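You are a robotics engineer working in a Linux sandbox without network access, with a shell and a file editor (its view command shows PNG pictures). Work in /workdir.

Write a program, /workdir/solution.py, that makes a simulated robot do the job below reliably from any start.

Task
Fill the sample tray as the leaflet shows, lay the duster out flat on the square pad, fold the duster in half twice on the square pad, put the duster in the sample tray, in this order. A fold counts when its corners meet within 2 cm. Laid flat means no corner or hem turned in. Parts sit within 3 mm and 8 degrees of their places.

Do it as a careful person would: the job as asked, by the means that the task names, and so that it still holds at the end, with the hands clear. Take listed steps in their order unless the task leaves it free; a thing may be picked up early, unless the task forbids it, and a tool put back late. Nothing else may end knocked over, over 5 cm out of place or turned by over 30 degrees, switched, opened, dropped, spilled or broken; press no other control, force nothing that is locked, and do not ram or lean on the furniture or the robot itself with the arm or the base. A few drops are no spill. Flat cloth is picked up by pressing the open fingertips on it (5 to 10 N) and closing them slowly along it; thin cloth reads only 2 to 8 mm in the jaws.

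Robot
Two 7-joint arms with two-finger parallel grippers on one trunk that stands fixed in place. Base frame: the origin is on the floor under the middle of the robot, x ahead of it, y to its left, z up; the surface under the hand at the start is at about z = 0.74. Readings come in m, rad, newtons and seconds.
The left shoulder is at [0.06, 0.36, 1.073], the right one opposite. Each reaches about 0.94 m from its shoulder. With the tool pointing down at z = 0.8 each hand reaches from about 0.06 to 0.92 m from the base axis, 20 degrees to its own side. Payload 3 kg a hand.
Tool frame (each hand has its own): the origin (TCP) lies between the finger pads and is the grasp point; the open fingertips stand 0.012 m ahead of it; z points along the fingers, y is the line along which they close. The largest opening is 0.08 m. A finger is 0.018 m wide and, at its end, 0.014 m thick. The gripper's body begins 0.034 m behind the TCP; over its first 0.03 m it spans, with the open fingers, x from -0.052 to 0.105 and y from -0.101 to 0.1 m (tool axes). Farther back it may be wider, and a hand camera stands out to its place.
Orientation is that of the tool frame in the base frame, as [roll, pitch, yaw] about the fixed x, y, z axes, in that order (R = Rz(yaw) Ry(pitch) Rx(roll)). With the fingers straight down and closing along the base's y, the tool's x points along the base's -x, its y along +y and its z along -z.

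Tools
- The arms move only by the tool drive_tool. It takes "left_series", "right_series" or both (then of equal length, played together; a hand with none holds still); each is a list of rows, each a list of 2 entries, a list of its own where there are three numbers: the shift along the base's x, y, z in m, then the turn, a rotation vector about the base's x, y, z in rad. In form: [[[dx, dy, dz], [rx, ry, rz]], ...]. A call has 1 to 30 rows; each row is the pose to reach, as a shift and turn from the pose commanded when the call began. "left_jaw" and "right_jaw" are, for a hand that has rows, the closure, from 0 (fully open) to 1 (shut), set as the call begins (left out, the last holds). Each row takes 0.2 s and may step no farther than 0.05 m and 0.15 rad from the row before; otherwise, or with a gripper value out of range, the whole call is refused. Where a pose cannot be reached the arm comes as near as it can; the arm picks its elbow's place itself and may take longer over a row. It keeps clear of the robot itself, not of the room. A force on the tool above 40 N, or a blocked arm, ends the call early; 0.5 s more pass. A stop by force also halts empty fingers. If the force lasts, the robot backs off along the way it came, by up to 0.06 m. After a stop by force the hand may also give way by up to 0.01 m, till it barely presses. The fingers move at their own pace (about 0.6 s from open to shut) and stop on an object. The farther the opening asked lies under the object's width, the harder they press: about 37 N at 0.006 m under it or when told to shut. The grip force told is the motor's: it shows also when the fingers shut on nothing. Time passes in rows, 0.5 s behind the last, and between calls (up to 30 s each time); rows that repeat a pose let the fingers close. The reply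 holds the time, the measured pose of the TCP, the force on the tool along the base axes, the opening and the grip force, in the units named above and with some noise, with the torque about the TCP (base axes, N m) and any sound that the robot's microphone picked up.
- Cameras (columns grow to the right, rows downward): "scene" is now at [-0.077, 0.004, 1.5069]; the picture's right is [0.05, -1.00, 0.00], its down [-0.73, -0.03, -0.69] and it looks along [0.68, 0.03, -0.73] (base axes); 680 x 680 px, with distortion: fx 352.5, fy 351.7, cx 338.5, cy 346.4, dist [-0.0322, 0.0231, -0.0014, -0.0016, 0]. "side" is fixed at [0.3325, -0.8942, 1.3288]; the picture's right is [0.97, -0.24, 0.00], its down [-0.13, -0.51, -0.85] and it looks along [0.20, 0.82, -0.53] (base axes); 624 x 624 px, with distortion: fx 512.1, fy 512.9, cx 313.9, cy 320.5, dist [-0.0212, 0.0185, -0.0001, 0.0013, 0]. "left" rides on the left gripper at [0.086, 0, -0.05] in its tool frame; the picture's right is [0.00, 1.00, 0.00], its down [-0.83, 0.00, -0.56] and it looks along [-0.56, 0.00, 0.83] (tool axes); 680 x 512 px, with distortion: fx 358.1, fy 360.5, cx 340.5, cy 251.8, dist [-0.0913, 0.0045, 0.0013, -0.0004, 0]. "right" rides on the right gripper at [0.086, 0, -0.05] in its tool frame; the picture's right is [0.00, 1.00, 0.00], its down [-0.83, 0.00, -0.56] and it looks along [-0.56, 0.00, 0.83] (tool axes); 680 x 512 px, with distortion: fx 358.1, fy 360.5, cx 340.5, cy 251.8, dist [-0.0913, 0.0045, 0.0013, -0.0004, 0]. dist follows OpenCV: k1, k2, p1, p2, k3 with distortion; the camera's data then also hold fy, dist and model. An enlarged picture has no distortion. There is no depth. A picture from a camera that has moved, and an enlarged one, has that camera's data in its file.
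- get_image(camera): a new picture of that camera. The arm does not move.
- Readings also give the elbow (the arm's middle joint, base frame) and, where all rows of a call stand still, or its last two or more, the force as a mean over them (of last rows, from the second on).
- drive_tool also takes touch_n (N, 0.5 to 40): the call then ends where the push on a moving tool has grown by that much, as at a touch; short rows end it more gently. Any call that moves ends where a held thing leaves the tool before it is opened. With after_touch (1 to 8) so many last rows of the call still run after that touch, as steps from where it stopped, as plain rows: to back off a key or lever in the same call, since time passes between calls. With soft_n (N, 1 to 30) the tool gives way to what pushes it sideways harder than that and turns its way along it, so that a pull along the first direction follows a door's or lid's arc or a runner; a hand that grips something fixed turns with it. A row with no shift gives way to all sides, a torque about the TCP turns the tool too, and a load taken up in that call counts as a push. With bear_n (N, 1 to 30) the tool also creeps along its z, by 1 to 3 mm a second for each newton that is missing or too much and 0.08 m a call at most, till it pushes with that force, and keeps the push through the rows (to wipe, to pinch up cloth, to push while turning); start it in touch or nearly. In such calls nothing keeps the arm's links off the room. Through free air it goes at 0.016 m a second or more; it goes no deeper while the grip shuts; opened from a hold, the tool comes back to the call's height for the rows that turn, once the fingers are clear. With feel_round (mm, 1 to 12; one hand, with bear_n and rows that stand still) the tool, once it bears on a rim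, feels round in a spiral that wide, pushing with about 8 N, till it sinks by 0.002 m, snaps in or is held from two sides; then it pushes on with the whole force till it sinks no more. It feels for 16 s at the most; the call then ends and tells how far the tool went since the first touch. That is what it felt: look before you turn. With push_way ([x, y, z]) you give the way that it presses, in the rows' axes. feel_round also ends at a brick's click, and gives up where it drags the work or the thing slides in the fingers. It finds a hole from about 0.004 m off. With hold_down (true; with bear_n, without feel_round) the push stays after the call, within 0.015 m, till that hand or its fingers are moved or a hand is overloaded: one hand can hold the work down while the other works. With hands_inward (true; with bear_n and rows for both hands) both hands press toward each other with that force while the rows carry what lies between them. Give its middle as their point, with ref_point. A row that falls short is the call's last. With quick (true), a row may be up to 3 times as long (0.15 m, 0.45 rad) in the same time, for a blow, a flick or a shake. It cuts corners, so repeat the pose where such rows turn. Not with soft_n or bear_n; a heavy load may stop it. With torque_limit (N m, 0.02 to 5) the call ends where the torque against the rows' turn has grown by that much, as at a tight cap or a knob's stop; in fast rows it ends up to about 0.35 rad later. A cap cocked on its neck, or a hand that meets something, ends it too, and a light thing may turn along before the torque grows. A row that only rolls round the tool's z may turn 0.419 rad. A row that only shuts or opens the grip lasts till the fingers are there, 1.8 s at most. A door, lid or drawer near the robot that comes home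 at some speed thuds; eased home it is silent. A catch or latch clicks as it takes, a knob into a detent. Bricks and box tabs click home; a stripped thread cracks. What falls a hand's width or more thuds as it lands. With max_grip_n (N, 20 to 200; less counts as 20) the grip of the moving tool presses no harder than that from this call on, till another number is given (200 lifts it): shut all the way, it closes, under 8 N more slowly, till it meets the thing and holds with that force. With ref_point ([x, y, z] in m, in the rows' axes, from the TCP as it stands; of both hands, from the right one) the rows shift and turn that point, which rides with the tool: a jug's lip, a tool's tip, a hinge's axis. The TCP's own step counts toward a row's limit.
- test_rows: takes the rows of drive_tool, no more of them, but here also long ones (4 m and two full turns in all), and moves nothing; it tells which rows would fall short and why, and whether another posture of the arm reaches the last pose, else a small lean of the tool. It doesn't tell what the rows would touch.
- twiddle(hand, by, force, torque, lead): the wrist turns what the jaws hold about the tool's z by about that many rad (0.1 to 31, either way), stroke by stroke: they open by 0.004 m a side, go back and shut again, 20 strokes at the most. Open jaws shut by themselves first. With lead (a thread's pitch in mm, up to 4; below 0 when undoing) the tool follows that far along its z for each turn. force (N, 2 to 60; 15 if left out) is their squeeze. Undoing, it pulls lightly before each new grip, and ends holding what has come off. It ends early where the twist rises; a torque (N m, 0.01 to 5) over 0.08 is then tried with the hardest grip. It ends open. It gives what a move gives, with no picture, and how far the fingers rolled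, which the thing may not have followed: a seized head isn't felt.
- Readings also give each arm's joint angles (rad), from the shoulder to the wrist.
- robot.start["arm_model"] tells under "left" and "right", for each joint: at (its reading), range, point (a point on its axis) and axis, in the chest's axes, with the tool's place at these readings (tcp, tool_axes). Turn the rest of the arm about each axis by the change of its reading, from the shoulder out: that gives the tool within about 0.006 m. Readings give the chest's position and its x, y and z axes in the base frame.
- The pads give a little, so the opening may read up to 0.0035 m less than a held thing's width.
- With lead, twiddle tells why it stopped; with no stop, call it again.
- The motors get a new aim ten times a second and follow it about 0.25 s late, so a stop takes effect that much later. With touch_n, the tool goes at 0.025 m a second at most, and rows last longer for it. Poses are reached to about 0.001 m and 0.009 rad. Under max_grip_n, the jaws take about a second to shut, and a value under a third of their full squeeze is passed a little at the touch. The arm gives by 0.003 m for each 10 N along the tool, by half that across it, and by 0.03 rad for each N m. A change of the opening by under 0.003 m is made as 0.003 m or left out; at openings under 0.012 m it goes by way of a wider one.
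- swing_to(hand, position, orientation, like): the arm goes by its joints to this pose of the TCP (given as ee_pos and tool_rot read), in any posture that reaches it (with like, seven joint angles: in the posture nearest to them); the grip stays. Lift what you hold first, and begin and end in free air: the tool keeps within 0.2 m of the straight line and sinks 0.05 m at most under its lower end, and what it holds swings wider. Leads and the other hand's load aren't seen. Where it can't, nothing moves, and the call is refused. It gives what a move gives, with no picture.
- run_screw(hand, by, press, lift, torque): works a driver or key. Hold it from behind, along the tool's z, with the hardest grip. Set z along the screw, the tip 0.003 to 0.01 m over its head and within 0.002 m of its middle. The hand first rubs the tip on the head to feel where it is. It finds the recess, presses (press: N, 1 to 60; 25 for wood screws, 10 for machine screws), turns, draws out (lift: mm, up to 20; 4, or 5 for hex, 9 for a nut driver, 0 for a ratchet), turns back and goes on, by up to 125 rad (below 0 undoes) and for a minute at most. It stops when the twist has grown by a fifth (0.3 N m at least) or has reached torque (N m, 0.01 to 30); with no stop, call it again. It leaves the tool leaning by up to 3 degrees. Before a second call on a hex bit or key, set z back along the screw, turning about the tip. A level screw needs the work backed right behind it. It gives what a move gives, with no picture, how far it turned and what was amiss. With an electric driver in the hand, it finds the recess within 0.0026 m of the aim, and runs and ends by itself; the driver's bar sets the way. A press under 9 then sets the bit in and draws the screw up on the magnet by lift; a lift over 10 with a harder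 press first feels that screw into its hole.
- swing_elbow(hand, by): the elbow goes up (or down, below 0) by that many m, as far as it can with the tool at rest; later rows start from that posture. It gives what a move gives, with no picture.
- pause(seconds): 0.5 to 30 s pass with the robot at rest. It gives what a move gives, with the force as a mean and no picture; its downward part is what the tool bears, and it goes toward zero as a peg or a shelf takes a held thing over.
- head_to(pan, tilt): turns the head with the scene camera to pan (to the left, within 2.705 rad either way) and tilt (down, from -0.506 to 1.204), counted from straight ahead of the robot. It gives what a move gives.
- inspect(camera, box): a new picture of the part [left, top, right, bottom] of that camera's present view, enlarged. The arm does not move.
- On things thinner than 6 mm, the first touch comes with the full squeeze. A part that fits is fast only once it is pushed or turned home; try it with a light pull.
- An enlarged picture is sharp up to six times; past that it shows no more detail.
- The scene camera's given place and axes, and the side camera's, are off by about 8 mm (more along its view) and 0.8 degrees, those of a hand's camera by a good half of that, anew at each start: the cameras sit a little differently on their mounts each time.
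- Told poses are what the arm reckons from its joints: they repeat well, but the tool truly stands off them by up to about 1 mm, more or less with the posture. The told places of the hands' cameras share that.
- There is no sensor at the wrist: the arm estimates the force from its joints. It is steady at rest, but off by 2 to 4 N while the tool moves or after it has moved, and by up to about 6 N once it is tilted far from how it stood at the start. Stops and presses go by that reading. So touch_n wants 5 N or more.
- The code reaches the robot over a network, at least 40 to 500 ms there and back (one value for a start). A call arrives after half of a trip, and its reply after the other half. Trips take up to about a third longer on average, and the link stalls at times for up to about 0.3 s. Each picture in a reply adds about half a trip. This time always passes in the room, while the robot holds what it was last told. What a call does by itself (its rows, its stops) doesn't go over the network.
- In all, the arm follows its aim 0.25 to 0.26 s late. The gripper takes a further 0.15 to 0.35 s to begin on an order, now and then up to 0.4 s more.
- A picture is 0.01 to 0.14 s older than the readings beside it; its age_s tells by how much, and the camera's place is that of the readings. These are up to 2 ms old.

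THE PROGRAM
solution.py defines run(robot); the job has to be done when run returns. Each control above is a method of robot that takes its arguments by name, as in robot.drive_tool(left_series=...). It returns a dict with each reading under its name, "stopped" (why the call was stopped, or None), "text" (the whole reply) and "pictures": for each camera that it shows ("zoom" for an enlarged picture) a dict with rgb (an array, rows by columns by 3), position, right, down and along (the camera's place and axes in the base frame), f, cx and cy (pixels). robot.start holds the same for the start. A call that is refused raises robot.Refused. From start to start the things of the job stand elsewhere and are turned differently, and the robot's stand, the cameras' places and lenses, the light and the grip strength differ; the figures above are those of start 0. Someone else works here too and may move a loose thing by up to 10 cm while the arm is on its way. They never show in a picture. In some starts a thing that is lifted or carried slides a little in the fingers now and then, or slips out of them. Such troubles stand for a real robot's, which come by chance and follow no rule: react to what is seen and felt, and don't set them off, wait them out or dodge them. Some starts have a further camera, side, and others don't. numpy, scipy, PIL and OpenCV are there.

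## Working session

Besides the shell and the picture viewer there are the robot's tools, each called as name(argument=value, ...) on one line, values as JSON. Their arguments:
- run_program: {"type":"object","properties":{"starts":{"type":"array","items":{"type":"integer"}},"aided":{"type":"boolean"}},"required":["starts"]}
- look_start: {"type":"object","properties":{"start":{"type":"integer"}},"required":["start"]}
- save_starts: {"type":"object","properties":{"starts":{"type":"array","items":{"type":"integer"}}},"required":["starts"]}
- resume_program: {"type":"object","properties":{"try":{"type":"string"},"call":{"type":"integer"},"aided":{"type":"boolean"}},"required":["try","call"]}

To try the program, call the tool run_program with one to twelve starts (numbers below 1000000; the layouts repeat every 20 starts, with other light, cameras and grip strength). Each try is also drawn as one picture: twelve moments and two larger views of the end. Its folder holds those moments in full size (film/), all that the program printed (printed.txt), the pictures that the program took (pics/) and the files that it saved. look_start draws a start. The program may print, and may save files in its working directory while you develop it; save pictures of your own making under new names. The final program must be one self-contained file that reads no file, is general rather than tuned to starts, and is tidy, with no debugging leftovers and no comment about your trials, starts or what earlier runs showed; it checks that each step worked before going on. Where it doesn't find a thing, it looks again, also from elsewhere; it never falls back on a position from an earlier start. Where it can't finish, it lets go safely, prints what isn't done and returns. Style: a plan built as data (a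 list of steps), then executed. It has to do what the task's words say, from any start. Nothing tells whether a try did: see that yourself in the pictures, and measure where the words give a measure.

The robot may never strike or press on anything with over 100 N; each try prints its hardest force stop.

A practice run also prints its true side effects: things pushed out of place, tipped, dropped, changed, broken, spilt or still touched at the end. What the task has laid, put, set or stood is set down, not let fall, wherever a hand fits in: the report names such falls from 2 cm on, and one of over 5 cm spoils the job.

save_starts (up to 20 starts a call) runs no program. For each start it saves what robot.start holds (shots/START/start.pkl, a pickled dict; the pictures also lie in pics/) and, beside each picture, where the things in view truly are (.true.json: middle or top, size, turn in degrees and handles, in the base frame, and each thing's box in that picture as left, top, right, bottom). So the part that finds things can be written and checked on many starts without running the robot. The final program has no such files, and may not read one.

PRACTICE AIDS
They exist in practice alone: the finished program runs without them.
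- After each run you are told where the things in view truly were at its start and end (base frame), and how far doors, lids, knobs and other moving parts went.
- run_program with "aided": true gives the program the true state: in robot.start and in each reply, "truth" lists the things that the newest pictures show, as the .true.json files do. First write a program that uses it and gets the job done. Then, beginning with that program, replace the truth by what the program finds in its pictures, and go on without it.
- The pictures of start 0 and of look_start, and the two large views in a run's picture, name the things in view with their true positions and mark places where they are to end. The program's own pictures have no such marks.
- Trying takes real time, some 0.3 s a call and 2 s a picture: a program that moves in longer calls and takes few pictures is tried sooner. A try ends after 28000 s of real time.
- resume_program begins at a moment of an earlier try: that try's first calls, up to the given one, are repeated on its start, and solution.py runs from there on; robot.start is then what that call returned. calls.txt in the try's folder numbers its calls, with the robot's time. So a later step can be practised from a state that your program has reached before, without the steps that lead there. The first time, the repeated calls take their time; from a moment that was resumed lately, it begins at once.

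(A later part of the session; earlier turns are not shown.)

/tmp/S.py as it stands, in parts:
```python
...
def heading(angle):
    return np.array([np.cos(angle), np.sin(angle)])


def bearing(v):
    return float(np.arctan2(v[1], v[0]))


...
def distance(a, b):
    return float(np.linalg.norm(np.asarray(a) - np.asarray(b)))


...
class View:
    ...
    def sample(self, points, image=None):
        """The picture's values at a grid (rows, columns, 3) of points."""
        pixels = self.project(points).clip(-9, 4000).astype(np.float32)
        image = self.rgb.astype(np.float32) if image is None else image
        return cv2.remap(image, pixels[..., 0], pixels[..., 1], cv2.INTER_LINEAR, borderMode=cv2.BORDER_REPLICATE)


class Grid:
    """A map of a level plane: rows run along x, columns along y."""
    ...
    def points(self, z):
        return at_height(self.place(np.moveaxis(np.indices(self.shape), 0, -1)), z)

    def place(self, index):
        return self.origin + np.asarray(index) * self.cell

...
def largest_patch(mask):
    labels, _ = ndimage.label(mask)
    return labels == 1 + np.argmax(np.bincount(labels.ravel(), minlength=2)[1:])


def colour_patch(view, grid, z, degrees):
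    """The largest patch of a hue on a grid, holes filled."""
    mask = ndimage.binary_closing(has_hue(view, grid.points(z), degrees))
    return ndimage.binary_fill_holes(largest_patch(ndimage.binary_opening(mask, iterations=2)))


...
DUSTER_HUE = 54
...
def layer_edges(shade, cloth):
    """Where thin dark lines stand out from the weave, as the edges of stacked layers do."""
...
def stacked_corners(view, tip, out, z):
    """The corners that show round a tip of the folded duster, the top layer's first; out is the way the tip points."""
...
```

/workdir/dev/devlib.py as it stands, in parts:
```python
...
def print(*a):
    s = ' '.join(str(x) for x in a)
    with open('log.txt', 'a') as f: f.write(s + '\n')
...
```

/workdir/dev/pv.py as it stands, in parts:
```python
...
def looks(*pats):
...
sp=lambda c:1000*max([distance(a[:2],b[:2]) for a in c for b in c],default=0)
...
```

```bash
cd /workdir/dev; python3 final.py /workdir/solution.py; cp ../solution.py final_1615.py; cp -r ../src src_1615; diff final_1425.py final_1615.py | grep -c '^[<>]'; cat ../src/h_fold.py; cat pv.py
```

```text
2106 lines; ['self.readings = dict(robot.start)', 'self.pictures = dict(robot.start["pictures"])', 'except self.robot.Refused as refusal:', 'print(f"Trying anew, as {trouble}.")', 'print(f"The corners meet within {1000 * gap:.0f} mm.")', 'print(f"Could not {name}: {trouble}.")', 'print(f"At {job.body.readings[\'clock\']:.0f} s: {step.name}.")', 'print("Not done: " + "; ".join(step.name for step in undone) + "." if undone else "The job is done.")']
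66
# ---------------------------------------------------------------- folding the duster

FOLD_TOLERANCE = 0.02

# margin: from a corner to the pinch, along the edge; dip: of the outer finger; high, lean: how the hand lets go;
# rake: its lean as it sweeps the edge out; pause: how far short of the resting edge it stops for a look; sag: how far
# the fold then lies back; aims: where each hand lets go as a rule, back from the resting edge and in from its corner;
# top, size: the height and the outline of the folded cloth.
Fold = namedtuple("Fold", "pinch margin dip high lean rake pause sag aims top size")
FIRST_FOLD = Fold(Pinch(0.036, 0.011, 7, 0.0008), margin=0.045, dip=0.0, high=0.004, lean=0.2, rake=-0.15,
                  pause=0.034, sag=0.0, aims={"right": (0.021, 0.045), "left": (0.018, 0.038)},
                  top=PAD_Z + 0.005, size=np.array([0.5, 1.0]) * DUSTER_SIDE)
SECOND_FOLD = Fold(Pinch(0.046, 0.016, 11, 0.0025), margin=0.06, dip=0.05, high=0.015, lean=0.6, rake=0.0,
                   pause=0.049, sag=0.004, aims={"left": (0.034, 0.057)},
                   top=PAD_Z + 0.010, size=np.array([0.5, 0.5]) * DUSTER_SIDE)


def measures(shape, size):
    """Whether the outline is that of stacked layers of about this length and width."""
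    over = 2 * shape.half - size
    return over.max() < 0.03 and over.min() > -0.015 and shape.spread * DUSTER_SIDE ** 2 > 0.85 * size.prod()


def head_outline(job):
    """The outline as the head's camera sees it, which works while the hands hold the duster."""
    frame = job.duster.frame
    return duster_shape(job.body.close_up("scene", at_height(frame, CLOTH_Z), 0.17), frame, 0.22)


def extra_flap(unfolded, folded, place, ahead, fold):
    """How much more cloth than usual a hand holds beyond its pinch, judged by where the fold lies abreast of it."""
    if unfolded is None or folded is None:
        return 0.0
    first, last = (unfolded.edge_at(place, way) @ ahead for way in (ahead, -ahead))
    extra = 2 * folded.edge_at(place, ahead) @ ahead - first - last + fold.sag
    print('  NOTE extra', round(extra * 1000), round((last - first) * 1000))
    plausible = abs(last - first - DUSTER_SIDE) < 0.02 and extra < 0.06
    return np.clip(2 * (extra - 0.002), 0.0, 0.024) if plausible else 0.0


def skimming(hand, pose, opening, z):
    """The pose, leaned into reach, with its lowest fingertip at height z."""
    pose = eased(hand, pose.level(z + FINGERTIP)) or pose
    return pose.shifted(UP * (z - (pose.position + pose.rotation.apply(hand_points(opening)))[:, 2].min()))


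def arc(start, end, height, parts):
    """Stations along an arch between two poses of each hand."""
    return [{hand: start[hand].toward(end[hand], (part + (1 - np.cos(np.pi * part)) / 2) / 2)
             .shifted(UP * height * np.sin(np.pi * part)) for hand in start} for part in parts]


def fold_over(job, routes, fold):
    """Carry an edge over onto the opposite one; routes gives each hand its corner and the one it is to meet."""
    body, shape = job.body, job.duster
    moving, resting = ({hand: route[end] for hand, route in routes.items()} for end in (0, 1))
    ahead = unit(sum(resting[hand] - moving[hand] for hand in routes))
    sides = {hand: normal(ahead) * np.sign(normal(ahead) @ (shape.middle - moving[hand])) for hand in routes}

    def beside(hand, corner, back, inward, lean=0.0):
        yaw = nearest_angle(bearing(sides[hand]), easy_yaw(hand, shape.middle))
        return Pose(at_height(corner - ahead * back + sides[hand] * inward, PRESS_Z + 0.002), yaw, ahead * lean)

    def over(backs, high, lean=0.0):
        return {hand: skimming(hand, beside(hand, resting[hand], back, fold.aims[hand][1], lean), 0.03, fold.top + high)
                for hand, back in zip(routes, np.broadcast_to(backs, len(routes)))}

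    def swing(backs, tenths, lean=0.0):
        carry(job, arc(start, over(backs, fold.high, lean), 0.075 - fold.high / 2, np.array(tenths) / 10), settle=1)

    park(job, *HANDS)
    body.call("head_to", pan=0.0, tilt=0.87)
    body.view("scene")
    unfolded = head_outline(job)
    grips = {hand: beside(hand, moving[hand], 0.0, fold.margin, -fold.dip) for hand in routes}
    edges = {hand: shape.edge_at(pose.position[:2], ahead) for hand, pose in grips.items()}
    body.robot.cloth('before')
    pinch(job, {hand: pose.at(at_height(edges[hand] + ahead * fold.pinch.inset, pose.position[2]))
                for hand, pose in grips.items()}, fold.pinch, ahead)
    start = {hand: body.pose(hand) for hand in routes}
    swing(fold.pause, range(1, 7))
    swing(fold.pause, range(7, 11), fold.lean)
    folded = head_outline(job)
    flaps = np.array([fold.aims[hand][0] + extra_flap(unfolded, folded, edge, ahead, fold)
                      for hand, edge in edges.items()])
    print('  NOTE past', (flaps * 1000).round())
    if flaps.max() > fold.pause + 0.004:
        # The fold has rolled too far already, and only lifting the layer off takes it back.
        swing(fold.pause, range(9, 1, -1))
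        swing(np.maximum(flaps, fold.pause), range(3, 7))
        swing(np.maximum(flaps, fold.pause), range(7, 11), fold.lean)
    carry(job, [over(flaps, fold.high, fold.lean)], step=0.006, settle=1)
    body.robot.cloth('held')
    body.stay(routes, 2, opening=0.03)
    body.robot.cloth('opened')
    body.drive(by_hand([over(flaps - 0.012, 0.002, fold.rake), over(-0.02, 0.002, fold.rake)]), step=0.008)
    body.robot.cloth('swept')
    press(job, {hand: skimming(hand, beside(hand, corner, 0.022, 0.028), 0.0, fold.top + 0.002)
                for hand, corner in resting.items()}, 0.0, 8, dict.fromkeys(routes, ahead * 0.03))
    rise(job, routes, HOVER_Z + 0.02)


def check_outline(job, fold):
    job.stacks = []
    shape = look_at_duster(job, job.pad[:2])
    if not (measures(shape, fold.size) and on_pad(job, shape)):
        raise Trouble("it does not lie folded on the pad")


def check_gap(job, stacks, margin):
    """The corners of each stack have to meet, with a margin that is given up as the duster is folded anew."""
    gap = max(distance(a, b) for corners in stacks for a in corners for b in corners)
    print('  NOTE gap', [round(1000 * max(distance(a, b) for a in corners for b in corners)) for corners in stacks], job.refolds)
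    job.body.robot.cloth()
    if gap > FOLD_TOLERANCE - max(0.0, margin - 0.001 * job.refolds):
        job.refolds += 1
        raise Trouble(f"the corners are {1000 * gap:.0f} mm apart")
    print(f"The corners meet within {1000 * gap:.0f} mm.")


def fold_once(job):
    """Fold the near half onto the far one, with both hands."""
    tips = [tip.place for tip in job.duster.tips]
    job.covered = tips[1:3]
    aims = {hand: np.add(aim, job.allowances.get(hand, 0.0)) for hand, aim in FIRST_FOLD.aims.items()}
    fold_over(job, {"right": (tips[0], tips[1]), "left": (tips[3], tips[2])}, FIRST_FOLD._replace(aims=aims))


def check_first_fold(job):
    """Where the upper half juts out, it may hide the lower corner, which then counts as it lay before."""
    check_outline(job, FIRST_FOLD)
    seen = [look_at_corners(job, index, FIRST_FOLD.top) for index in (1, 2)]
    job.stacks = [np.vstack([corners, below]) if corners[:, 0].max() < corners[0, 0] + 0.003 else corners
                  for corners, below in zip(seen, job.covered)]
    check_gap(job, job.stacks, 0.004)


def pinch_top_layer(job, poses):
    """Pinch with the fingertips too high for the lower layer; gives the hands whose opening shows a single one."""
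    body, opening, heights = job.body, 0.036, dict.fromkeys(poses, 0.006)
    for inward in (0.0, 0.025, 0.012, -0.01):
        spots = {hand: poses[hand].shifted(at_height(heading(poses[hand].yaw) * inward, 0.0)) for hand in heights}
        stations = [{hand: skimming(hand, eased(hand, pose, heading(pose.yaw), 0.4) or pose, opening,
                                    TABLE_Z + heights[hand] + above) for hand, pose in spots.items()}
                    for above in (0.04, 0.012, 0.0)]
        body.drive(by_hand(stations[:1]), opening=opening)
        body.drive(by_hand(stations[1:]), step=0.012, settle=1)
        body.stay(spots, 3, opening=0.0)
        body.drive({hand: [body.pose(hand).shifted([-0.008, 0.0, 0.016])] for hand in spots}, step=0.008)
        print('  NOTE skim', {hand: (heights[hand], body.opening(hand)) for hand in spots})
        body.robot.cloth('skim')
        heights = {hand: height + (0.0005 if holds(job, hand) else -0.001) for hand, height in heights.items()
                   if not holds(job, hand) or body.opening(hand) > 0.00215}
        if not heights:
            break
        body.stay(heights, 2, opening=opening)
    if len(heights) == len(poses):
        raise Trouble("the upper half cannot be pinched alone")
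    park(job, *heights)
    return [hand for hand in poses if hand not in heights]


def allow_for_misses(job):
    """Shift the aims of the next first fold by how far the corners missed each other."""
    for hand, corners in zip(("right", "left"), job.stacks):
        miss = max(corners[0] - corners, key=np.linalg.norm) * [1, OUTWARD[hand]]
        if np.linalg.norm(miss) > 0.011:
            job.allowances[hand] = job.allowances.get(hand, 0.0) + np.clip(miss, -0.02, 0.02) * [0.8, 0.5]


def unfold(job):
    """Take the upper half back by its edge, if its corners have been seen."""
    if not job.stacks:
        return
    body, ahead = job.body, heading(job.duster.frame[2])
    right, left = (corners[0] for corners in job.stacks)
    middle = (left + right) / 2
    mirrored = 2 * job.duster.edge_at(middle, ahead) - middle

    def over(short, high, lean):
        spots = {hand: pose.position[:2] + ahead * ((mirrored - pose.position[:2]) @ ahead + short)
                 for hand, pose in start.items()}
        return {hand: skimming(hand, Pose(at_height(spot, PAD_Z), yaws[hand], -ahead * lean), 0.03, PAD_Z + high)
                for hand, spot in spots.items()}

    allow_for_misses(job)
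    park(job, *HANDS)
    yaws = {hand: pose.yaw for hand, pose in in_line(middle, normal(ahead), 0.0).items()}
    try:
        hands = pinch_top_layer(job, in_line(middle - ahead * 0.008, unit(left - right), distance(left, right) - 0.076))
        start = {hand: body.pose(hand) for hand in hands}
        carry(job, arc(start, over(0.025, 0.012, 0.2), 0.075, np.arange(1, 11) / 10))
        carry(job, [over(0.006, 0.007, 0.2)], step=0.008, settle=1)
        body.robot.cloth('back')
        body.stay(hands, 2, opening=0.03)
        body.drive(by_hand([over(short, 0.003, -0.15) for short in (-0.006, -0.035)]), step=0.008)
    finally:
        lay_aside(job)


def fold_twice(job):
    """Fold the right half of the strip onto the left one, so that the second fold faces the tray."""
    fold_over(job, {"left": [(corners.min(0) + corners.max(0)) / 2 for corners in job.stacks]}, SECOND_FOLD)


def check_second_fold(job):
    """The lower two corners count as they lay before, since the upper ones may hide them."""
    below = job.stacks[1:]
    check_outline(job, SECOND_FOLD)
    check_gap(job, [np.vstack([look_at_corners(job, 2, SECOND_FOLD.top), *below])], 0.001)


# ---------------------------------------------------------------- putting the duster away

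PACKET_PINCH = Pinch(opening=0.046, inset=0.016, force=9, least=0.0025)
PACKET_ASKEW = 0.4

# Stations in the bay's frame, each with the hand's height, its turn (which keeps the folded edge taut) and its lean.
WAY_TO_BAY = (((-0.05, 0.30), 0.045, 0.09, 0.3), ((-0.025, 0.19), 0.055, 0.3, 0.3), ((-0.02, 0.05), 0.055, 0.3, 0.3),
              ((-0.025, -0.015), 0.045, 0.12, 0.2), ((-0.035, -0.065), 0.024, -0.1, 0.0))


def look_in_bay(job):
    """The duster's outline in the tray's bay, seen from above by the right camera."""
    clear_hands(job)
    park(job, "left")
    bay = bay_frame(job)
    view = look_from(job, "right", looking_pose(at_height(bay, TABLE_Z), 0.3, 0.0, 0.15))
    shape = duster_shape(view, bay, 0.25, TRAY_FLOOR_Z + 0.012)
    job.body.robot.seen(shape)
    if shape is None or box_gap(bay, BAY_HALF, shape.middle) > -0.03:
        raise Trouble("it is not in the bay")
    job.duster = shape
    return shape


def stow(job):
    """Take the packet where its two folds meet, so that no layer can slide, and draw it over the wall into the bay."""
    body, shape, bay = job.body, job.duster, bay_frame(job)
    inward = heading(shape.frame[2] + np.pi / 2 - PACKET_ASKEW)
    place = shape.edge_at(placed(0.012 - shape.half, shape.frame), inward) + inward * PACKET_PINCH.inset
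    start = Pose(at_height(place, PRESS_Z + 0.003), shape.frame[2] - PACKET_ASKEW, -inward * 0.05)
    hand, other = ("right", "left") if arm_span("right", start) < 0.71 else ("left", "right")
    park(job, other)
    pinch(job, {hand: start}, PACKET_PINCH, inward)
    body.robot.cloth('pinched')
    carry(job, [{hand: Pose(at_height(placed(spot, bay), TABLE_Z + high), bay[2] - PACKET_ASKEW + turn, -Y * lean)}
                for spot, high, turn, lean in WAY_TO_BAY], step=0.02)
    body.robot.cloth('carried')
    body.stay([hand], 3, opening=0.04)


def in_bay(job, shape):
    return box_gap(bay_frame(job), BAY_HALF, shape.points).max() < -0.002


def settle(job):
    """Draw the packet clear of the bay's walls and press its loose corners down."""
    shape = look_in_bay(job)
    for _ in range(3):
        if not in_bay(job, shape):
            press(job, {"right": Pose(at_height(shape.frame, PRESS_Z + 0.012), shape.frame[2])}, 0.07, 5)
            drag(job, {"right": Pose(at_height(bay_frame(job), PRESS_Z), job.tray[2])}, 5)
            shape = look_in_bay(job)
    out = heading(shape.frame[2] + np.pi / 2)
    pose = Pose(at_height(placed(shape.half - [0.04, 0.025], shape.frame), PRESS_Z + 0.012), bearing(out))
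    if box_gap(bay_frame(job), BAY_HALF, pose.position) < -0.04:
        press(job, {"right": pose}, 0.04, 9, {"right": out * 0.03})
        shape = look_in_bay(job)
    if not (in_bay(job, shape) and measures(shape, SECOND_FOLD.size)):
        raise Trouble("it does not lie folded in the bay")
    check_gap(job, [look_at_corners(job, 2, TRAY_FLOOR_Z + 0.012)], 0.003)
# pv.py stages globs: corner close-ups (raw + detections)
from zs import *
def looks(*pats):
    for d in dirs(*pats):
        L=open(d+'/log.txt').read().split('\n'); st=0
        for l in L:
            if l.startswith('STEP'): st=2 if 'second' in l else 1 if 'first' in l else 3
            if l.startswith('  ZOOM'):
                n=int(l.split()[1]); p=pic(d,n); v=View(p,camerr(d)[p['cam']]); tip,out=[vec(x.strip()) for x in re.findall(r'\[([^\]]*)\]',l)]
                t=next((t for t in p['truth'] or [] if t['name']=='duster'),None); c=np.array(t['own_corners']) if t else np.zeros((0,3))
                yield dict(name=d.split('start')[-1]+':%d'%n,stage=st,view=v,tip=tip,out=out,c=c[np.linalg.norm(c[:,:2]-tip,axis=1)<0.09],z={1:.747,2:.752,3:.755}[st])
sp=lambda c:1000*max([distance(a[:2],b[:2]) for a in c for b in c],default=0)
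if __name__=='__main__':
    ims=[]
    for o in looks(*sys.argv[3:]):
        if str(o['stage']) not in sys.argv[1]: continue
        v=o['view']; im=np.ascontiguousarray(v.rgb[...,::-1]); c=stacked_corners(v,o['tip'],o['out'],o['z']); px=int(sys.argv[2])
        for q,col in [(q,(255,0,0)) for q in o['c']]+[(at_height(q,o['z']),(0,255,0)) for q in c[1:]]+[(at_height(c[0],o['z']),(0,255,255))]:
            cv2.circle(im,tuple(int(x) for x in v.project(q)),4,col,1)
        m=v.project(at_height(o['tip']-o['out']*.012,o['z'])).astype(int); r=170; m=np.clip(m,r,v.size-r)
        im=cv2.resize(im[m[1]-r:m[1]+r,m[0]-r:m[0]+r],(px,px),interpolation=cv2.INTER_AREA); cv2.putText(im,'%s %.0f/%.0f'%(o['name'],sp(c),sp(o['c'])),(3,14),0,.5,(0,0,0),2); ims.append(im)
    cols=1560//px; ims+=[ims[0]*0]*(-len(ims)%cols); cv2.imwrite('../view/a.png',np.vstack([np.hstack(ims[i:i+cols]) for i in range(0,len(ims),cols)]))
```

```bash
cd /workdir/dev; cat ../src/f_shape.py; cat ../src/*.py > /tmp/S.py; timeout 200 python3 pv.py 3 300 '073*' '071*' | tail -40
```

```text
# ---------------------------------------------------------------- seeing the duster

DUSTER_SIDE = 0.267
DUSTER_HUE = 54
CLOTH_Z = TABLE_Z + 0.004
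FINGERS_ROW, FINGERS_GAP = 0.70, (0.30, 0.68)
Corner = namedtuple("Corner", "place inward clean index")


def clear_of_fingers(view, points, margin=6):
    """Which points a hand's camera shows beside its own open fingers."""
    column, row = np.moveaxis(view.project(points) / view.size, -1, 0)
    return view.shows(points, margin) & ((row < FINGERS_ROW) | ((column > FINGERS_GAP[0]) & (column < FINGERS_GAP[1])))


def rim_of(mask):
    """The cells round a patch, anticlockwise."""
    contour = max(cv2.findContours(np.uint8(mask), cv2.RETR_EXTERNAL, cv2.CHAIN_APPROX_NONE)[0], key=len)
    cells = contour[:, 0, ::-1].astype(float)
    return cells if cv2.contourArea(np.float32(cells), oriented=True) > 0 else cells[::-1]


class Shape:
    """The duster's outline seen from above: points anticlockwise, a step apart.

    The tips are in the order near right, far right, far left, near left; the sides right, far, left, near.
    """

    STEP = 0.002

    def __init__(self, view, mask, grid):
        self.view, self.mask, self.grid = view, mask, grid
        self.spread = float(mask.sum()) * (grid.cell / DUSTER_SIDE) ** 2
        self.middle = grid.place(np.argwhere(mask).mean(0))
        points = grid.place(ndimage.gaussian_filter1d(rim_of(mask), 1.5, axis=0, mode="wrap"))
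        points = np.vstack([points, points[:1]])
        run = np.r_[0, np.cumsum(np.linalg.norm(np.diff(points, axis=0), axis=1))]
        even = np.arange(0, run[-1], self.STEP)
        self.points = np.column_stack([np.interp(even, run, points[:, i]) for i in range(2)])
        self.corners = self._corners()
        self.frame, self.half = self._rectangle()
        self.tips = [self._tip(placed(way, (0, 0, self.frame[2]))) for way in SQUARE]
        self.sides = np.array([distance(self.tips[i].place, self.tips[(i + 1) % 4].place) for i in range(4)])
        self.notch = max(-self.depth(point) for point in outline(np.array([tip.place for tip in self.tips]), 20)[0])

    def _rectangle(self):
        """The frame and the half sizes of the smallest rectangle round the outline."""
        middle, _, degrees = cv2.minAreaRect(np.float32(self.points))
        frame = np.array([*middle, nearest_angle(np.radians(degrees), 0, np.pi / 2)])
        return frame, np.abs(within(frame, self.points)).max(0)

    def _tip(self, way):
        """The corner that lies farthest out in a direction."""
        index = int(np.argmax(self.points @ way))
        near = [corner for corner in self.corners if distance(corner.place, self.points[index]) < 0.008]
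        return near[0] if near else Corner(self.points[index], -unit(way), 0.0, index)

    def depth(self, place):
        """How far a place lies inside the outline."""
        return cv2.pointPolygonTest(np.float32(self.points * 1000), (place[0] * 1000, place[1] * 1000), True) / 1000

    def edge_at(self, place, inward):
        """Where a line through a place enters the outline."""
        aside = np.abs((self.points - place) @ normal(inward))
        near = self.points[aside < 0.009]
        depth = (near - place) @ inward
        return place + inward * np.median(depth[depth < depth.min() + 0.02]) if len(near) else place

    def stretch(self, index, first, last):
        """The outline's points from first to last m on from an index (back, if below 0)."""
        steps = np.arange(round(abs(first) / self.STEP), round(abs(last) / self.STEP) + 1) * int(np.sign(last))
        return self.points[(index + steps) % len(self.points)]

    def inward(self, index):
        return normal(unit(self.stretch(index, 0, 0.012)[-1] - self.stretch(index, 0, -0.012)[-1]))

    def _corners(self):
        """The outline's tips; clean is 1 for a sharp right angle between straight sides."""
        ahead, behind = ((np.roll(self.points, k, 0) - self.points) @ [1, 1j] for k in (-12, 12))
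        angle = np.angle(behind / ahead) % (2 * np.pi)
        corners = []
        for index in np.flatnonzero((angle < 2.3) & (angle == ndimage.minimum_filter1d(angle, 21, mode="wrap"))):
            sides = [self.stretch(index, 0.008, way * 0.045) for way in (1, -1)]
            lines = [(side.mean(0), unit(side[len(side) // 2:].mean(0) - side[:len(side) // 2].mean(0)))
                     for side in sides]
            wobble = max(np.std(side @ normal(line[1])) for side, line in zip(sides, lines))
            blunt = distance(crossing(*lines), self.points[index])
            askew = np.arcsin(np.clip(lines[0][1] @ lines[1][1], -1, 1))
            clean = np.exp(-(askew / 0.35) ** 2 - (blunt / 0.008) ** 2 - (wobble / 0.0025) ** 2)
            place = crossing(*lines) if blunt < 0.006 else self.points[index]
            corners.append(Corner(place, unit(lines[0][1] + lines[1][1]), float(clean), int(index)))
        return corners

    def straight_from(self, corner, way, slack=0.012):
        """The far end of the straight stretch of outline that leaves a corner."""
        side = self.stretch(corner.index, 0, way * 1.1 * DUSTER_SIDE) - corner.place
        reach = np.linalg.norm(side, axis=1)
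        first = heading(bearing(corner.inward) - way * np.pi / 4)
        good = [i for i in range(10, len(side)) if reach[i] < DUSTER_SIDE + 0.01 and unit(side[i]) @ first > 0.9
                and np.abs(side[:i] @ normal(unit(side[i]))).max() < slack]
        return corner.place + side[max(good, key=lambda i: reach[i], default=10)]


def duster_shape(view, near, half=0.36, z=CLOTH_Z, cell=0.001):
    grid = Grid(near, half, cell)
    mask = colour_patch(view, grid, z, DUSTER_HUE)
    return Shape(view, mask, grid) if mask.sum() * cell ** 2 > 0.0012 else None


def spot_duster(job):
    """Where the duster lies, roughly, by the head's camera."""
    park(job, *HANDS)
    for pan in (0.0, 0.45, -0.45):
        job.body.call("head_to", pan=pan, tilt=0.87)
        shape = duster_shape(job.body.view("scene"), WORK_MIDDLE + [0, 0.2], WORK_HALF, cell=0.003)
        if shape and shape.spread > 0.08:
            return shape.middle
    raise Trouble("the duster is not in sight")


def clings(job, hand):
    """Whether the duster hangs on a fingertip of the open, raised hand."""
    view, pose = job.body.view(hand), job.body.pose(hand)
    round_tip = Grid((0.0, 0.045), 0.014, 0.002).points(FINGERTIP + 0.003)
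    tips = (pose.position + (round_tip * [1, side, 1]) @ pose.rotation.as_matrix().T for side in (1, -1))
    return any(has_hue(view, points, DUSTER_HUE).mean() > 0.25 for points in tips)


def clear_hands(job):
    """Raise the hands from the duster, and shake it off low over the table if it clings to a finger."""
    body = job.body
    hands = [hand for hand in HANDS if body.pose(hand).position[2] < TABLE_Z + 0.12]
    rise(job, hands, TABLE_Z + 0.07)
    for _ in range(3):
        if not hands:
            return
        raised = {hand: Pose(body.pose(hand).position, body.pose(hand).yaw).level(TABLE_Z + 0.28) for hand in hands}
        body.drive({hand: [pose] for hand, pose in raised.items()}, opening=MAX_OPENING)
        hands = [hand for hand in hands if clings(job, hand)]
        for hand in hands:
            body.move(hand, raised[hand].level(TABLE_Z + 0.17))
            body.call("drive_tool", quick=True,
                      **{hand + "_series": [[[0, 0, dip], [0, 0, 0]] for dip in (-0.07, 0) * 3 + (0,)]})


def overhead_poses(job, near, turn):
    """The camera that can look down on a place, and the poses of both hands for that."""
    yaw = -np.pi / 2 + turn
    left = looking_pose(at_height(near + heading(yaw) * 0.07, TABLE_Z), 0.45, yaw, 0.15)
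    if arm_span("left", left) < 0.72:
        aside = Pose([max(job.pad[0] - 0.08, 0.42), min(job.pad[1], near[1]) - 0.42, 0.95], np.pi / 2)
        return "left", {"left": [left], "right": [aside]}
    park(job, "left")
    return "right", {"right": [looking_pose(at_height(near, TABLE_Z), 0.42, turn, 0.2)]}


def look_at_duster(job, near):
    """The duster's whole outline, seen from above."""
    clear_hands(job)
    for attempt in range(5):
        camera, routes = overhead_poses(job, near, 0.5 * (attempt % 2))
        if job.body.drive(routes, opening=MAX_OPENING):
            view = job.body.view(camera)
            shape = duster_shape(view, near)
            if shape and shape.spread > 0.08:
                if clear_of_fingers(view, at_height(shape.points, CLOTH_Z)).all():
                    job.duster = shape
                    job.body.robot.seen(shape)
                    unwind(job, 0.4)
                    return shape
                near = shape.frame[:2]
                continue
        near = spot_duster(job)
    raise Trouble("the duster cannot be seen whole")


def layer_edges(shade, cloth):
    """Where thin dark lines stand out from the weave, as the edges of stacked layers do."""
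    offsets = np.arange(-24, 25)[:, None] + 1j * np.arange(-24, 25)
    edges = np.zeros_like(cloth)
    for angle in np.linspace(0, np.pi, 24, endpoint=False):
        turned = offsets * np.exp(-1j * angle)
        window = np.exp(-(turned.real / 8) ** 2 / 2 - turned.imag ** 2 / 2)
        kernel = window * (turned.imag ** 2 - np.average(turned.imag ** 2, weights=window))
        darkness = cv2.filter2D(shade, -1, np.float32(kernel))
        edges |= darkness > 7.4 * np.median(np.abs(darkness[cloth]))
    return edges


def stacked_corners(view, tip, out, z):
    """The corners that show round a tip of the folded duster, the top layer's first; out is the way the tip points."""
    grid, radius = Grid(tip - out * 0.028, 0.045, 0.00025), 0.008
    cloth = colour_patch(view, grid, z, DUSTER_HUE)
    if cloth.mean() < 0.2:
        raise Trouble("the corners are not in sight")
    unbroken = cloth & ~layer_edges(np.log(view.sample(grid.points(z)).sum(-1) + 10), cloth)
    top = grid.place(np.argwhere(largest_patch(ndimage.distance_transform_edt(unbroken) * grid.cell > radius)))
    if not len(top):
        raise Trouble("the corners are crumpled")
    rim = grid.place(rim_of(cloth))
    ahead, behind = ((np.roll(rim, k, 0) - rim) @ [1, 1j] for k in (-10, 10))
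    turn = np.angle(-ahead * behind.conj())
    sharp = (turn > 0.75) & (turn == ndimage.maximum_filter1d(turn, 9, mode="wrap"))
    return np.array([top[np.argmax(top @ out)] + out * radius * np.sqrt(2),
                     *rim[sharp & (np.linalg.norm(rim - tip, axis=1) < 0.04)],
                     *(rim[np.argmax(rim @ heading(bearing(out) + aside))] for aside in (-0.42, 0.0, 0.42))])


def look_at_corners(job, index, z):
    """Look closely, straight down, at one of the outline's tips."""
    tip, out = job.duster.tips[index].place, unit(placed(SQUARE[index], (0, 0, job.duster.frame[2])))
    poses = {hand: looking_pose(at_height(tip + out * 0.025, z), 0.3,
                                bearing(tip - SHOULDER[hand][:2]) - OUTWARD[hand] * 2.2) for hand in HANDS}
    hand, other = HANDS if in_reach("left", poses["left"]) else HANDS[::-1]
    park(job, other)
    if not job.body.move(hand, poses[hand], opening=MAX_OPENING):
        raise Trouble(f"the {hand} camera cannot get over the corners")
    view = job.body.close_up(hand, at_height(tip - out * 0.02, z), 0.06)
    print('  ZOOM', job.body.robot.n, hand, tip, out)
    return stacked_corners(view, tip, out, z)
```

View /workdir/view/a.png

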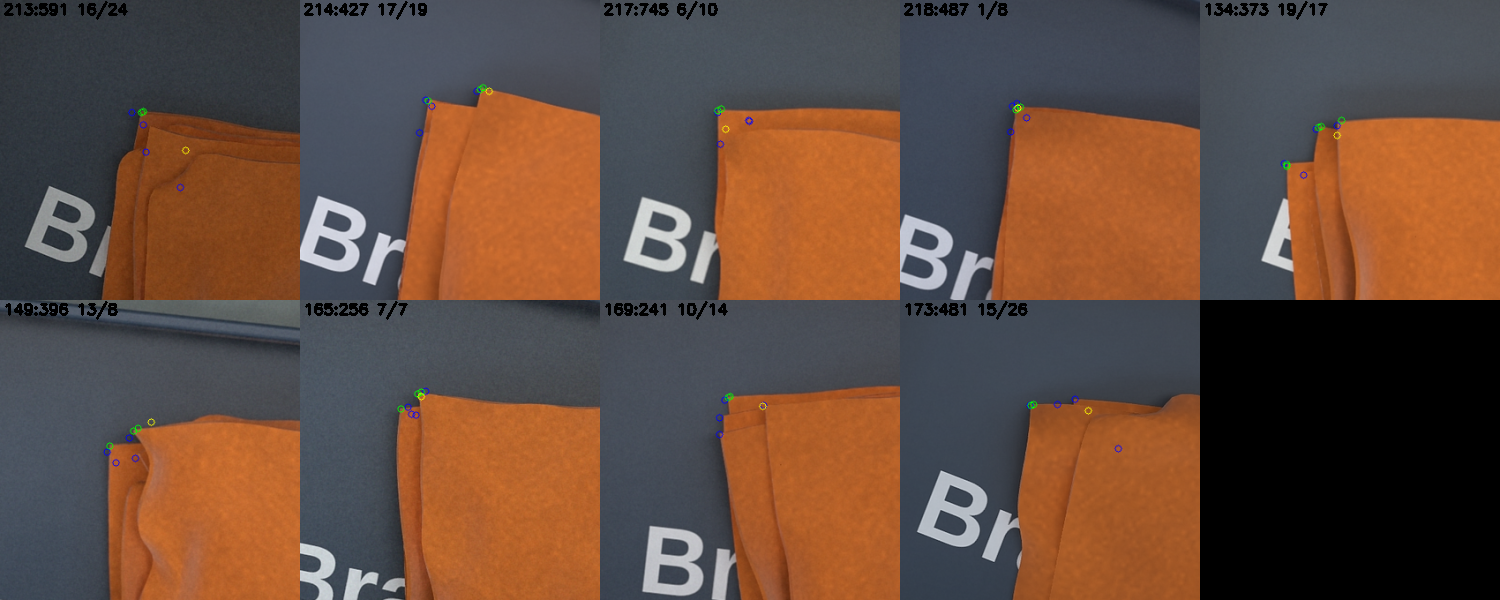

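```bash
cd /workdir; grep -v "^   \[" runs/073_start213/log.txt | tail -32 | cut -c1-260; echo; grep -v "^   \[" runs/071_start173/log.txt | tail -22 | cut -c1-260
```

```text
STEP fold the duster in half again 530
At 881 s: fold the duster in half again.
  TRUE before open 0.49 top 0.76 z [9, 5, 14, 10] d [246, 11, 261, 15, 251, 256] h261 [[0.718, 0.108, 0.749], [0.711, 0.354, 0.745], [0.716, 0.359, 0.754], [0.707, 0.098, 0.75]]
  NOTE extra -2 270
  NOTE past [34.]
  TRUE held open 0.25 top 0.818 z [59, 5, 13, 64] d [63, 11, 65, 25, 58, 68] h40 [[0.724, 0.324, 0.799], [0.711, 0.353, 0.745], [0.716, 0.358, 0.753], [0.7, 0.321, 0.804]]
  TRUE opened open 0.25 top 0.799 z [48, 5, 13, 48] d [48, 11, 46, 19, 42, 49] h30 [[0.721, 0.335, 0.788], [0.711, 0.353, 0.745], [0.717, 0.358, 0.753], [0.702, 0.332, 0.788]]
  TRUE swept open 0.25 top 0.768 z [22, 5, 13, 16] d [19, 11, 16, 18, 10, 13] h16 [[0.72, 0.354, 0.762], [0.711, 0.353, 0.745], [0.717, 0.358, 0.753], [0.704, 0.35, 0.756]]
STEP check the second fold 555
At 920 s: check the second fold.
  SHAPE [559] t=925 0.246 size [136 136] sides [137 129 129 129] clean [0.9, 0.9, 0.8, 0.3] n4 [ 0.654  0.295 -0.069]
  TRUE  open 0.25 top 0.768 z [15, 5, 11, 11] d [16, 13, 17, 18, 5, 9] h18 [[0.722, 0.355, 0.755], [0.71, 0.353, 0.745], [0.72, 0.358, 0.751], [0.705, 0.349, 0.751]]
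  ZOOM 562 left [0.7223 0.3589] [0.7542 0.6566]
  NOTE gap [10] 0
  TRUE  open 0.25 top 0.768 z [15, 5, 11, 11] d [16, 13, 17, 18, 5, 9] h18 [[0.722, 0.355, 0.755], [0.71, 0.353, 0.745], [0.72, 0.358, 0.751], [0.705, 0.349, 0.751]]
The corners meet within 10 mm.
STEP put the duster in the tray 562
At 930 s: put the duster in the tray.
  TRUE pinched open 0.22 top 0.773 z [15, 5, 11, 11] d [16, 13, 20, 20, 5, 10] h20 [[0.723, 0.353, 0.755], [0.711, 0.35, 0.745], [0.722, 0.355, 0.751], [0.705, 0.345, 0.751]]
  TRUE carried open 0.23 top 0.776 z [20, 9, 15, 16] d [12, 13, 23, 17, 8, 14] h23 [[0.708, -0.054, 0.76], [0.703, -0.056, 0.749], [0.712, -0.049, 0.755], [0.697, -0.067, 0.756]]
STEP settle the duster in the tray 574
At 954 s: settle the duster in the tray.
  SHAPE [580] t=965 0.232 size [132 132] sides [137 131 130 120] clean [0.7, 0.6, 0.6, 0.6] n7 [ 0.664 -0.126  0.257]
  TRUE  open 0.25 top 0.77 z [20, 8, 14, 16] d [14, 13, 22, 17, 8, 14] h22 [[0.71, -0.054, 0.76], [0.704, -0.057, 0.748], [0.713, -0.05, 0.754], [0.699, -0.067, 0.756]]
  SHAPE [588] t=980 0.235 size [132 133] sides [138 131 130 120] clean [0.7, 0.6, 0.6, 0.6] n8 [ 0.664 -0.126  0.249]
  TRUE  open 0.25 top 0.77 z [15, 8, 14, 13] d [11, 13, 24, 20, 5, 14] h24 [[0.711, -0.053, 0.755], [0.704, -0.057, 0.748], [0.713, -0.049, 0.754], [0.699, -0.069, 0.753]]
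  ZOOM 591 left [ 0.7116 -0.0472] [0.5111 0.8596]
  NOTE gap [16] 0
  TRUE  open 0.25 top 0.77 z [15, 8, 14, 13] d [11, 13, 24, 20, 5, 14] h24 [[0.711, -0.053, 0.755], [0.704, -0.057, 0.748], [0.713, -0.049, 0.754], [0.699, -0.069, 0.753]]
The corners meet within 16 mm.
NOTE undone []
real 1933.744066953659

  TRUE held open 0.24 top 0.821 z [32, 20, 13, 36] d [22, 8, 33, 22, 28, 26] h24 [[0.725, 0.365, 0.772], [0.741, 0.356, 0.76], [0.744, 0.357, 0.753], [0.725, 0.343, 0.776]]
  TRUE opened open 0.25 top 0.799 z [19, 14, 12, 24] d [18, 2, 27, 25, 19, 26] h25 [[0.73, 0.368, 0.759], [0.744, 0.357, 0.754], [0.744, 0.357, 0.752], [0.724, 0.344, 0.764]]
  TRUE swept open 0.26 top 0.766 z [7, 8, 8, 15] d [10, 2, 23, 27, 8, 23] h26 [[0.743, 0.367, 0.747], [0.746, 0.357, 0.748], [0.745, 0.359, 0.748], [0.727, 0.347, 0.755]]
STEP check the second fold 445
  SHAPE [449] t=854 0.260 size [138 142] sides [138 140 127 121] clean [0.9, 0.7, 0.2, 0.1] n1 [ 0.678  0.304 -0.08 ]
  TRUE  open 0.26 top 0.765 z [3, 5, 5, 10] d [9, 1, 20, 27, 8, 20] h26 [[0.747, 0.367, 0.743], [0.747, 0.358, 0.745], [0.746, 0.359, 0.745], [0.731, 0.347, 0.75]]
  ZOOM 452 left [0.743  0.3677] [0.7617 0.648 ]
  NOTE gap [15] 0
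  TRUE  open 0.26 top 0.765 z [3, 5, 5, 10] d [9, 1, 20, 27, 8, 20] h26 [[0.747, 0.367, 0.743], [0.747, 0.358, 0.745], [0.746, 0.359, 0.745], [0.731, 0.347, 0.75]]
STEP put the duster in the tray 452
  TRUE pinched open 0.24 top 0.771 z [4, 6, 5, 10] d [9, 2, 20, 26, 8, 21] h26 [[0.748, 0.366, 0.744], [0.749, 0.357, 0.746], [0.747, 0.358, 0.745], [0.732, 0.346, 0.75]]
  TRUE carried open 0.23 top 0.77 z [11, 12, 12, 16] d [12, 4, 18, 24, 8, 17] h23 [[0.708, -0.051, 0.751], [0.715, -0.061, 0.752], [0.712, -0.058, 0.752], [0.704, -0.074, 0.756]]
STEP settle the duster in the tray 464
  SHAPE [470] t=903 0.234 size [132 138] sides [133 138 106 117] clean [0.7, 0.9, 0.4, 0.4] n4 [ 0.669 -0.132  0.228]
  TRUE  open 0.25 top 0.766 z [9, 10, 10, 16] d [12, 5, 19, 24, 7, 17] h23 [[0.709, -0.051, 0.749], [0.716, -0.061, 0.75], [0.713, -0.057, 0.75], [0.707, -0.074, 0.756]]
  SHAPE [478] t=918 0.236 size [133 137] sides [133 141 112 116] clean [0.7, 0.9, 0.7, 0.5] n4 [ 0.67  -0.13   0.206]
  TRUE  open 0.25 top 0.765 z [9, 9, 8, 15] d [13, 5, 21, 27, 8, 18] h26 [[0.71, -0.05, 0.749], [0.716, -0.061, 0.749], [0.713, -0.057, 0.748], [0.708, -0.076, 0.755]]
  ZOOM 481 left [ 0.7075 -0.0493] [0.5476 0.8367]
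  NOTE gap [15] 0
  TRUE  open 0.25 top 0.765 z [9, 9, 8, 15] d [13, 5, 21, 27, 8, 18] h26 [[0.71, -0.05, 0.749], [0.716, -0.061, 0.749], [0.713, -0.057, 0.748], [0.708, -0.076, 0.755]]
NOTE undone []
real 2251.698643684387
```

```bash
cd /workdir/dev; grep -H "meet within\|apart" ../runs/072*/printed.txt | sed 's/.*start//; s/printed.txt://' | awk -F/ '{a[$1]=a[$1]" | "$2} END{for(k in a) print k a[k]}' | sed 's/The corners meet within//g; s/Could not //g; s/the corners are//g' | sort
cat > ch.py <<'E'
from pv import *
from multiprocessing import Pool
def ext(o):
    view,tip,out,z=o['view'],o['tip'],o['out'],o['z']
    try: c=stacked_corners(view,tip,out,z)
    except Trouble: return None
    grid, radius = Grid(tip - out * 0.028, 0.045, 0.00025), 0.008
    cloth = colour_patch(view, grid, z, DUSTER_HUE)
    unbroken = cloth & ~layer_edges(np.log(view.sample(grid.points(z)).sum(-1) + 10), cloth)
    top = grid.place(np.argwhere(largest_patch(ndimage.distance_transform_edt(unbroken) * grid.cell > radius)))
    r=[]
    for s in (0.3,0.45):
        a,b=(top[np.argmax(top@heading(bearing(out)+k*s))] for k in (-1,1))
        L=distance(a,b); m=(a+b)/2+out*(radius-(L+0.0066)/2)
        r+=[round(L*1000,1), round(sp([*c,m]))]
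    t=o['c']; d3=1000*max([distance(a,b) for a in t for b in t],default=0)
    return o['name'],o['stage'],round(sp(c)),round(sp(t)),round(d3),len(t),*r
if __name__=='__main__':
    os_=[o for o in looks('06*','07*') if o['stage']>1 and len(o['c'])==4]
    with Pool(8) as p: R=[r for r in p.map(ext,os_) if r]
    for r in sorted(R,key=lambda r:r[2]): print(*r,'BAD' if r[3]>20 else '')
E
timeout 250 python3 ch.py
```

```text
200 |  11 mm. |  16 mm. |  7 mm.
201 |  9 mm. |  11 mm. | settle the duster in the tray:  18 mm apart. | check the first fold:  25 mm apart. |  15 mm. | check the second fold:  27 mm apart.
202 | check the first fold:  24 mm apart. |  11 mm. |  20 mm. | settle the duster in the tray:  21 mm apart. |  11 mm. | check the second fold:  22 mm apart. |  16 mm. |  14 mm. |  10 mm.
203 |  11 mm. |  11 mm. |  12 mm.
204 |  13 mm. |  17 mm. |  10 mm.
205 |  12 mm. |  12 mm. |  16 mm.
206 |  8 mm. | check the first fold:  17 mm apart.
207 |  15 mm. |  16 mm. | settle the duster in the tray:  21 mm apart. | check the first fold:  20 mm apart. |  17 mm. | check the second fold:  21 mm apart. |  11 mm. |  12 mm. |  9 mm.
208 |  14 mm. |  16 mm. |  7 mm.
209 |  10 mm. |  14 mm. |  6 mm.
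210 |  16 mm. | check the second fold:  23 mm apart. |  11 mm. |  11 mm. |  13 mm.
211 |  9 mm. | check the second fold:  19 mm apart. |  8 mm. |  19 mm. |  18 mm.
Traceback (most recent call last):
  File "/workdir/dev/ch.py", line 19, in <module>
    os_=[o for o in looks('06*','07*') if o['stage']>1 and len(o['c'])==4]
                    ~~~~~^^^^^^^^^^^^^
  File "/workdir/dev/pv.py", line 9, in looks
    n=int(l.split()[1]); p=pic(d,n); v=View(p,camerr(d)[p['cam']]); tip,out=[vec(x.strip()) for x in re.findall(r'\[([^\]]*)\]',l)]
                                              ~~~~~~~~~^^^^^^^^^^
KeyError: 'scene'
```

```bash
cd /workdir/dev; grep -c "ZOOM.*\(left\|right\)" ../runs/*/log.txt | grep -v ":0" | sed 's/.*runs.//; s/_start.*:/ /' | awk '{a[$1]+=$2} END{for(k in a) print k,a[k]}' | sort | tr '\n' ';'; sed -i "s/if l.startswith('  ZOOM'):/if l.startswith('  ZOOM') and ('left' in l or 'right' in l):/" pv.py; timeout 250 python3 ch.py 2>&1 | tail -90
```

```text
069 47;071 56;073 37;Traceback (most recent call last):
  File "/workdir/dev/ch.py", line 19, in <module>
    os_=[o for o in looks('06*','07*') if o['stage']>1 and len(o['c'])==4]
                    ~~~~~^^^^^^^^^^^^^
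  File "/workdir/dev/pv.py", line 9, in looks
    n=int(l.split()[1]); p=pic(d,n); v=View(p,camerr(d)[p['cam']]); tip,out=[vec(x.strip()) for x in re.findall(r'\[([^\]]*)\]',l)]
                                                                    ^^^^^^^
ValueError: not enough values to unpack (expected 2, got 0)
```

```bash
cd /workdir/dev; grep -h ZOOM ../runs/069*/log.txt | head -3; sed -i "s/looks('06\*','07\*')/looks('071*','073*')/" ch.py; timeout 250 python3 ch.py 2>&1 | tail -90; echo; grep -h -A1 "NOTE gap" ../runs/069*/log.txt | grep -v "^--" | paste - - | grep -v "open 0.[45]" | sed 's/TRUE.* h\([0-9]*\) .*/true \1/' | head -40
```

```text
  ZOOM 116 left
  ZOOM 118 left
  ZOOM 150 left
218:487 3 1 8 9 4 0.4 7 0.4 7 
134:343 2 6 9 16 4 0.0 12 0.0 12 
165:226 2 6 10 12 4 0.0 9 0.0 9 
217:745 3 6 10 12 4 0.4 12 0.4 12 
165:256 3 7 7 10 4 0.0 10 0.0 10 
217:714 2 7 16 19 4 0.4 14 0.4 14 
218:456 2 8 15 16 4 0.7 10 0.7 10 
149:366 2 9 8 18 4 0.0 15 0.0 15 
214:397 2 9 13 13 4 0.4 13 0.4 13 
169:241 3 10 14 14 4 0.0 16 0.0 16 
213:562 2 10 18 18 4 10.4 23 10.4 23 
149:396 3 13 8 15 4 0.4 16 0.4 16 
169:211 2 13 12 13 4 0.0 16 0.0 16 
173:452 2 15 26 27 4 0.4 22 1.1 22 BAD
173:481 3 15 26 27 4 0.0 20 23.4 40 BAD
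213:591 3 16 24 24 4 11.7 28 11.7 28 BAD
214:427 3 17 19 20 4 5.7 21 5.7 21 
215:539 2 18 17 18 4 3.6 23 4.1 23 
134:373 3 19 17 21 4 0.0 19 0.5 19 
217:485 2 24 22 25 4 0.0 26 4.7 29 BAD
212:629 2 27 24 28 4 7.8 28 7.8 28 BAD
```

```bash
cd /workdir/dev; sed "s/o\['stage'\]>1 and len(o\['c'\])==4/o['stage']==1 and len(o['c'])==2/" ch.py > ch1.py; timeout 250 python3 ch1.py 2>&1 | awk '$7>2 || $NF=="BAD"'; timeout 250 python3 ch1.py | wc -l; grep -n "GIVE_UP" -B3 -A12 ../src/g_cloth.py | sed -n 1,80p
```

```text
140:127 1 3 11 11 2 4.8 12 6.5 14 
160:173 1 7 5 11 2 2.7 9 3.3 10 
215:930 1 7 11 14 2 4.2 16 4.2 16 
214:362 1 9 7 7 2 4.2 11 5.0 12 
134:258 1 10 10 15 2 2.3 13 2.3 13 
149:332 1 11 3 10 2 16.8 22 16.8 22 
212:391 1 14 9 17 2 6.2 14 9.6 16 
215:331 1 14 13 14 2 2.7 15 2.7 15 
212:389 1 17 16 16 2 6.7 18 6.7 18 
212:516 1 17 15 23 2 10.6 24 10.6 24 
212:597 1 17 29 34 2 0.0 23 20.4 38 BAD
215:932 1 17 13 18 2 2.9 17 2.9 17 
125:273 1 19 22 23 2 15.5 28 16.1 29 BAD
127:343 1 22 22 23 2 0.4 22 0.4 22 BAD
127:217 1 25 26 27 2 0.0 25 0.0 25 BAD
153:266 1 25 26 29 2 0.0 25 0.8 25 BAD
72
275-
276-# ---------------------------------------------------------------- smoothing the duster
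277-
278:GIVE_UP_TIME = 2 * 60 * 60
279-
280-
281-def inside(shape, spot, depth=0.016):
282-    """A spot of the shape's frame, drawn toward the middle till it lies on the cloth."""
283-    return next((spot * part for part in np.arange(1, 0.3, -0.03)
284-                 if shape.depth(placed(spot * part, shape.frame)) > depth), spot * 0.3)
285-
286-
287-def comb(job, shape, goal):
288-    """Draw the duster forward or back by its two leading corners, which unrolls what is turned under behind."""
289-    way = np.sign(goal[0] - shape.frame[0]) or 1.0
290-    short = DUSTER_SIDE / 2 - shape.half
--
390-def lay_flat(job):
391-    """Open the duster out and smooth it till it lies flat on the pad."""
392-    near, smoothed, laid, trails = spot_duster(job), [], [0.0], 0
393:    while job.body.readings["clock"] < GIVE_UP_TIME:
394-        shape = look_at_duster(job, near)
395-        near, off = job.pad[:2], shape.frame - home(job)
396-        if is_flat(shape) and on_pad(job, shape):
397-            return
398-        try:
399-            if within(job.tray, shape.middle)[1] < TRAY_HALF[1] + 0.02:
400-                fetch(job, shape)
401-            elif is_squarish(shape) and abs(off[1]) > max(abs(off[0]), 0.03):
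402-                draw_sideways(job, shape, home(job))
403-            elif is_squarish(shape) and (is_flat(shape) or abs(off[0]) > 0.04):
404-                comb(job, shape, home(job))
405-            elif is_squarish(shape) and len(smoothed) < 5:
```

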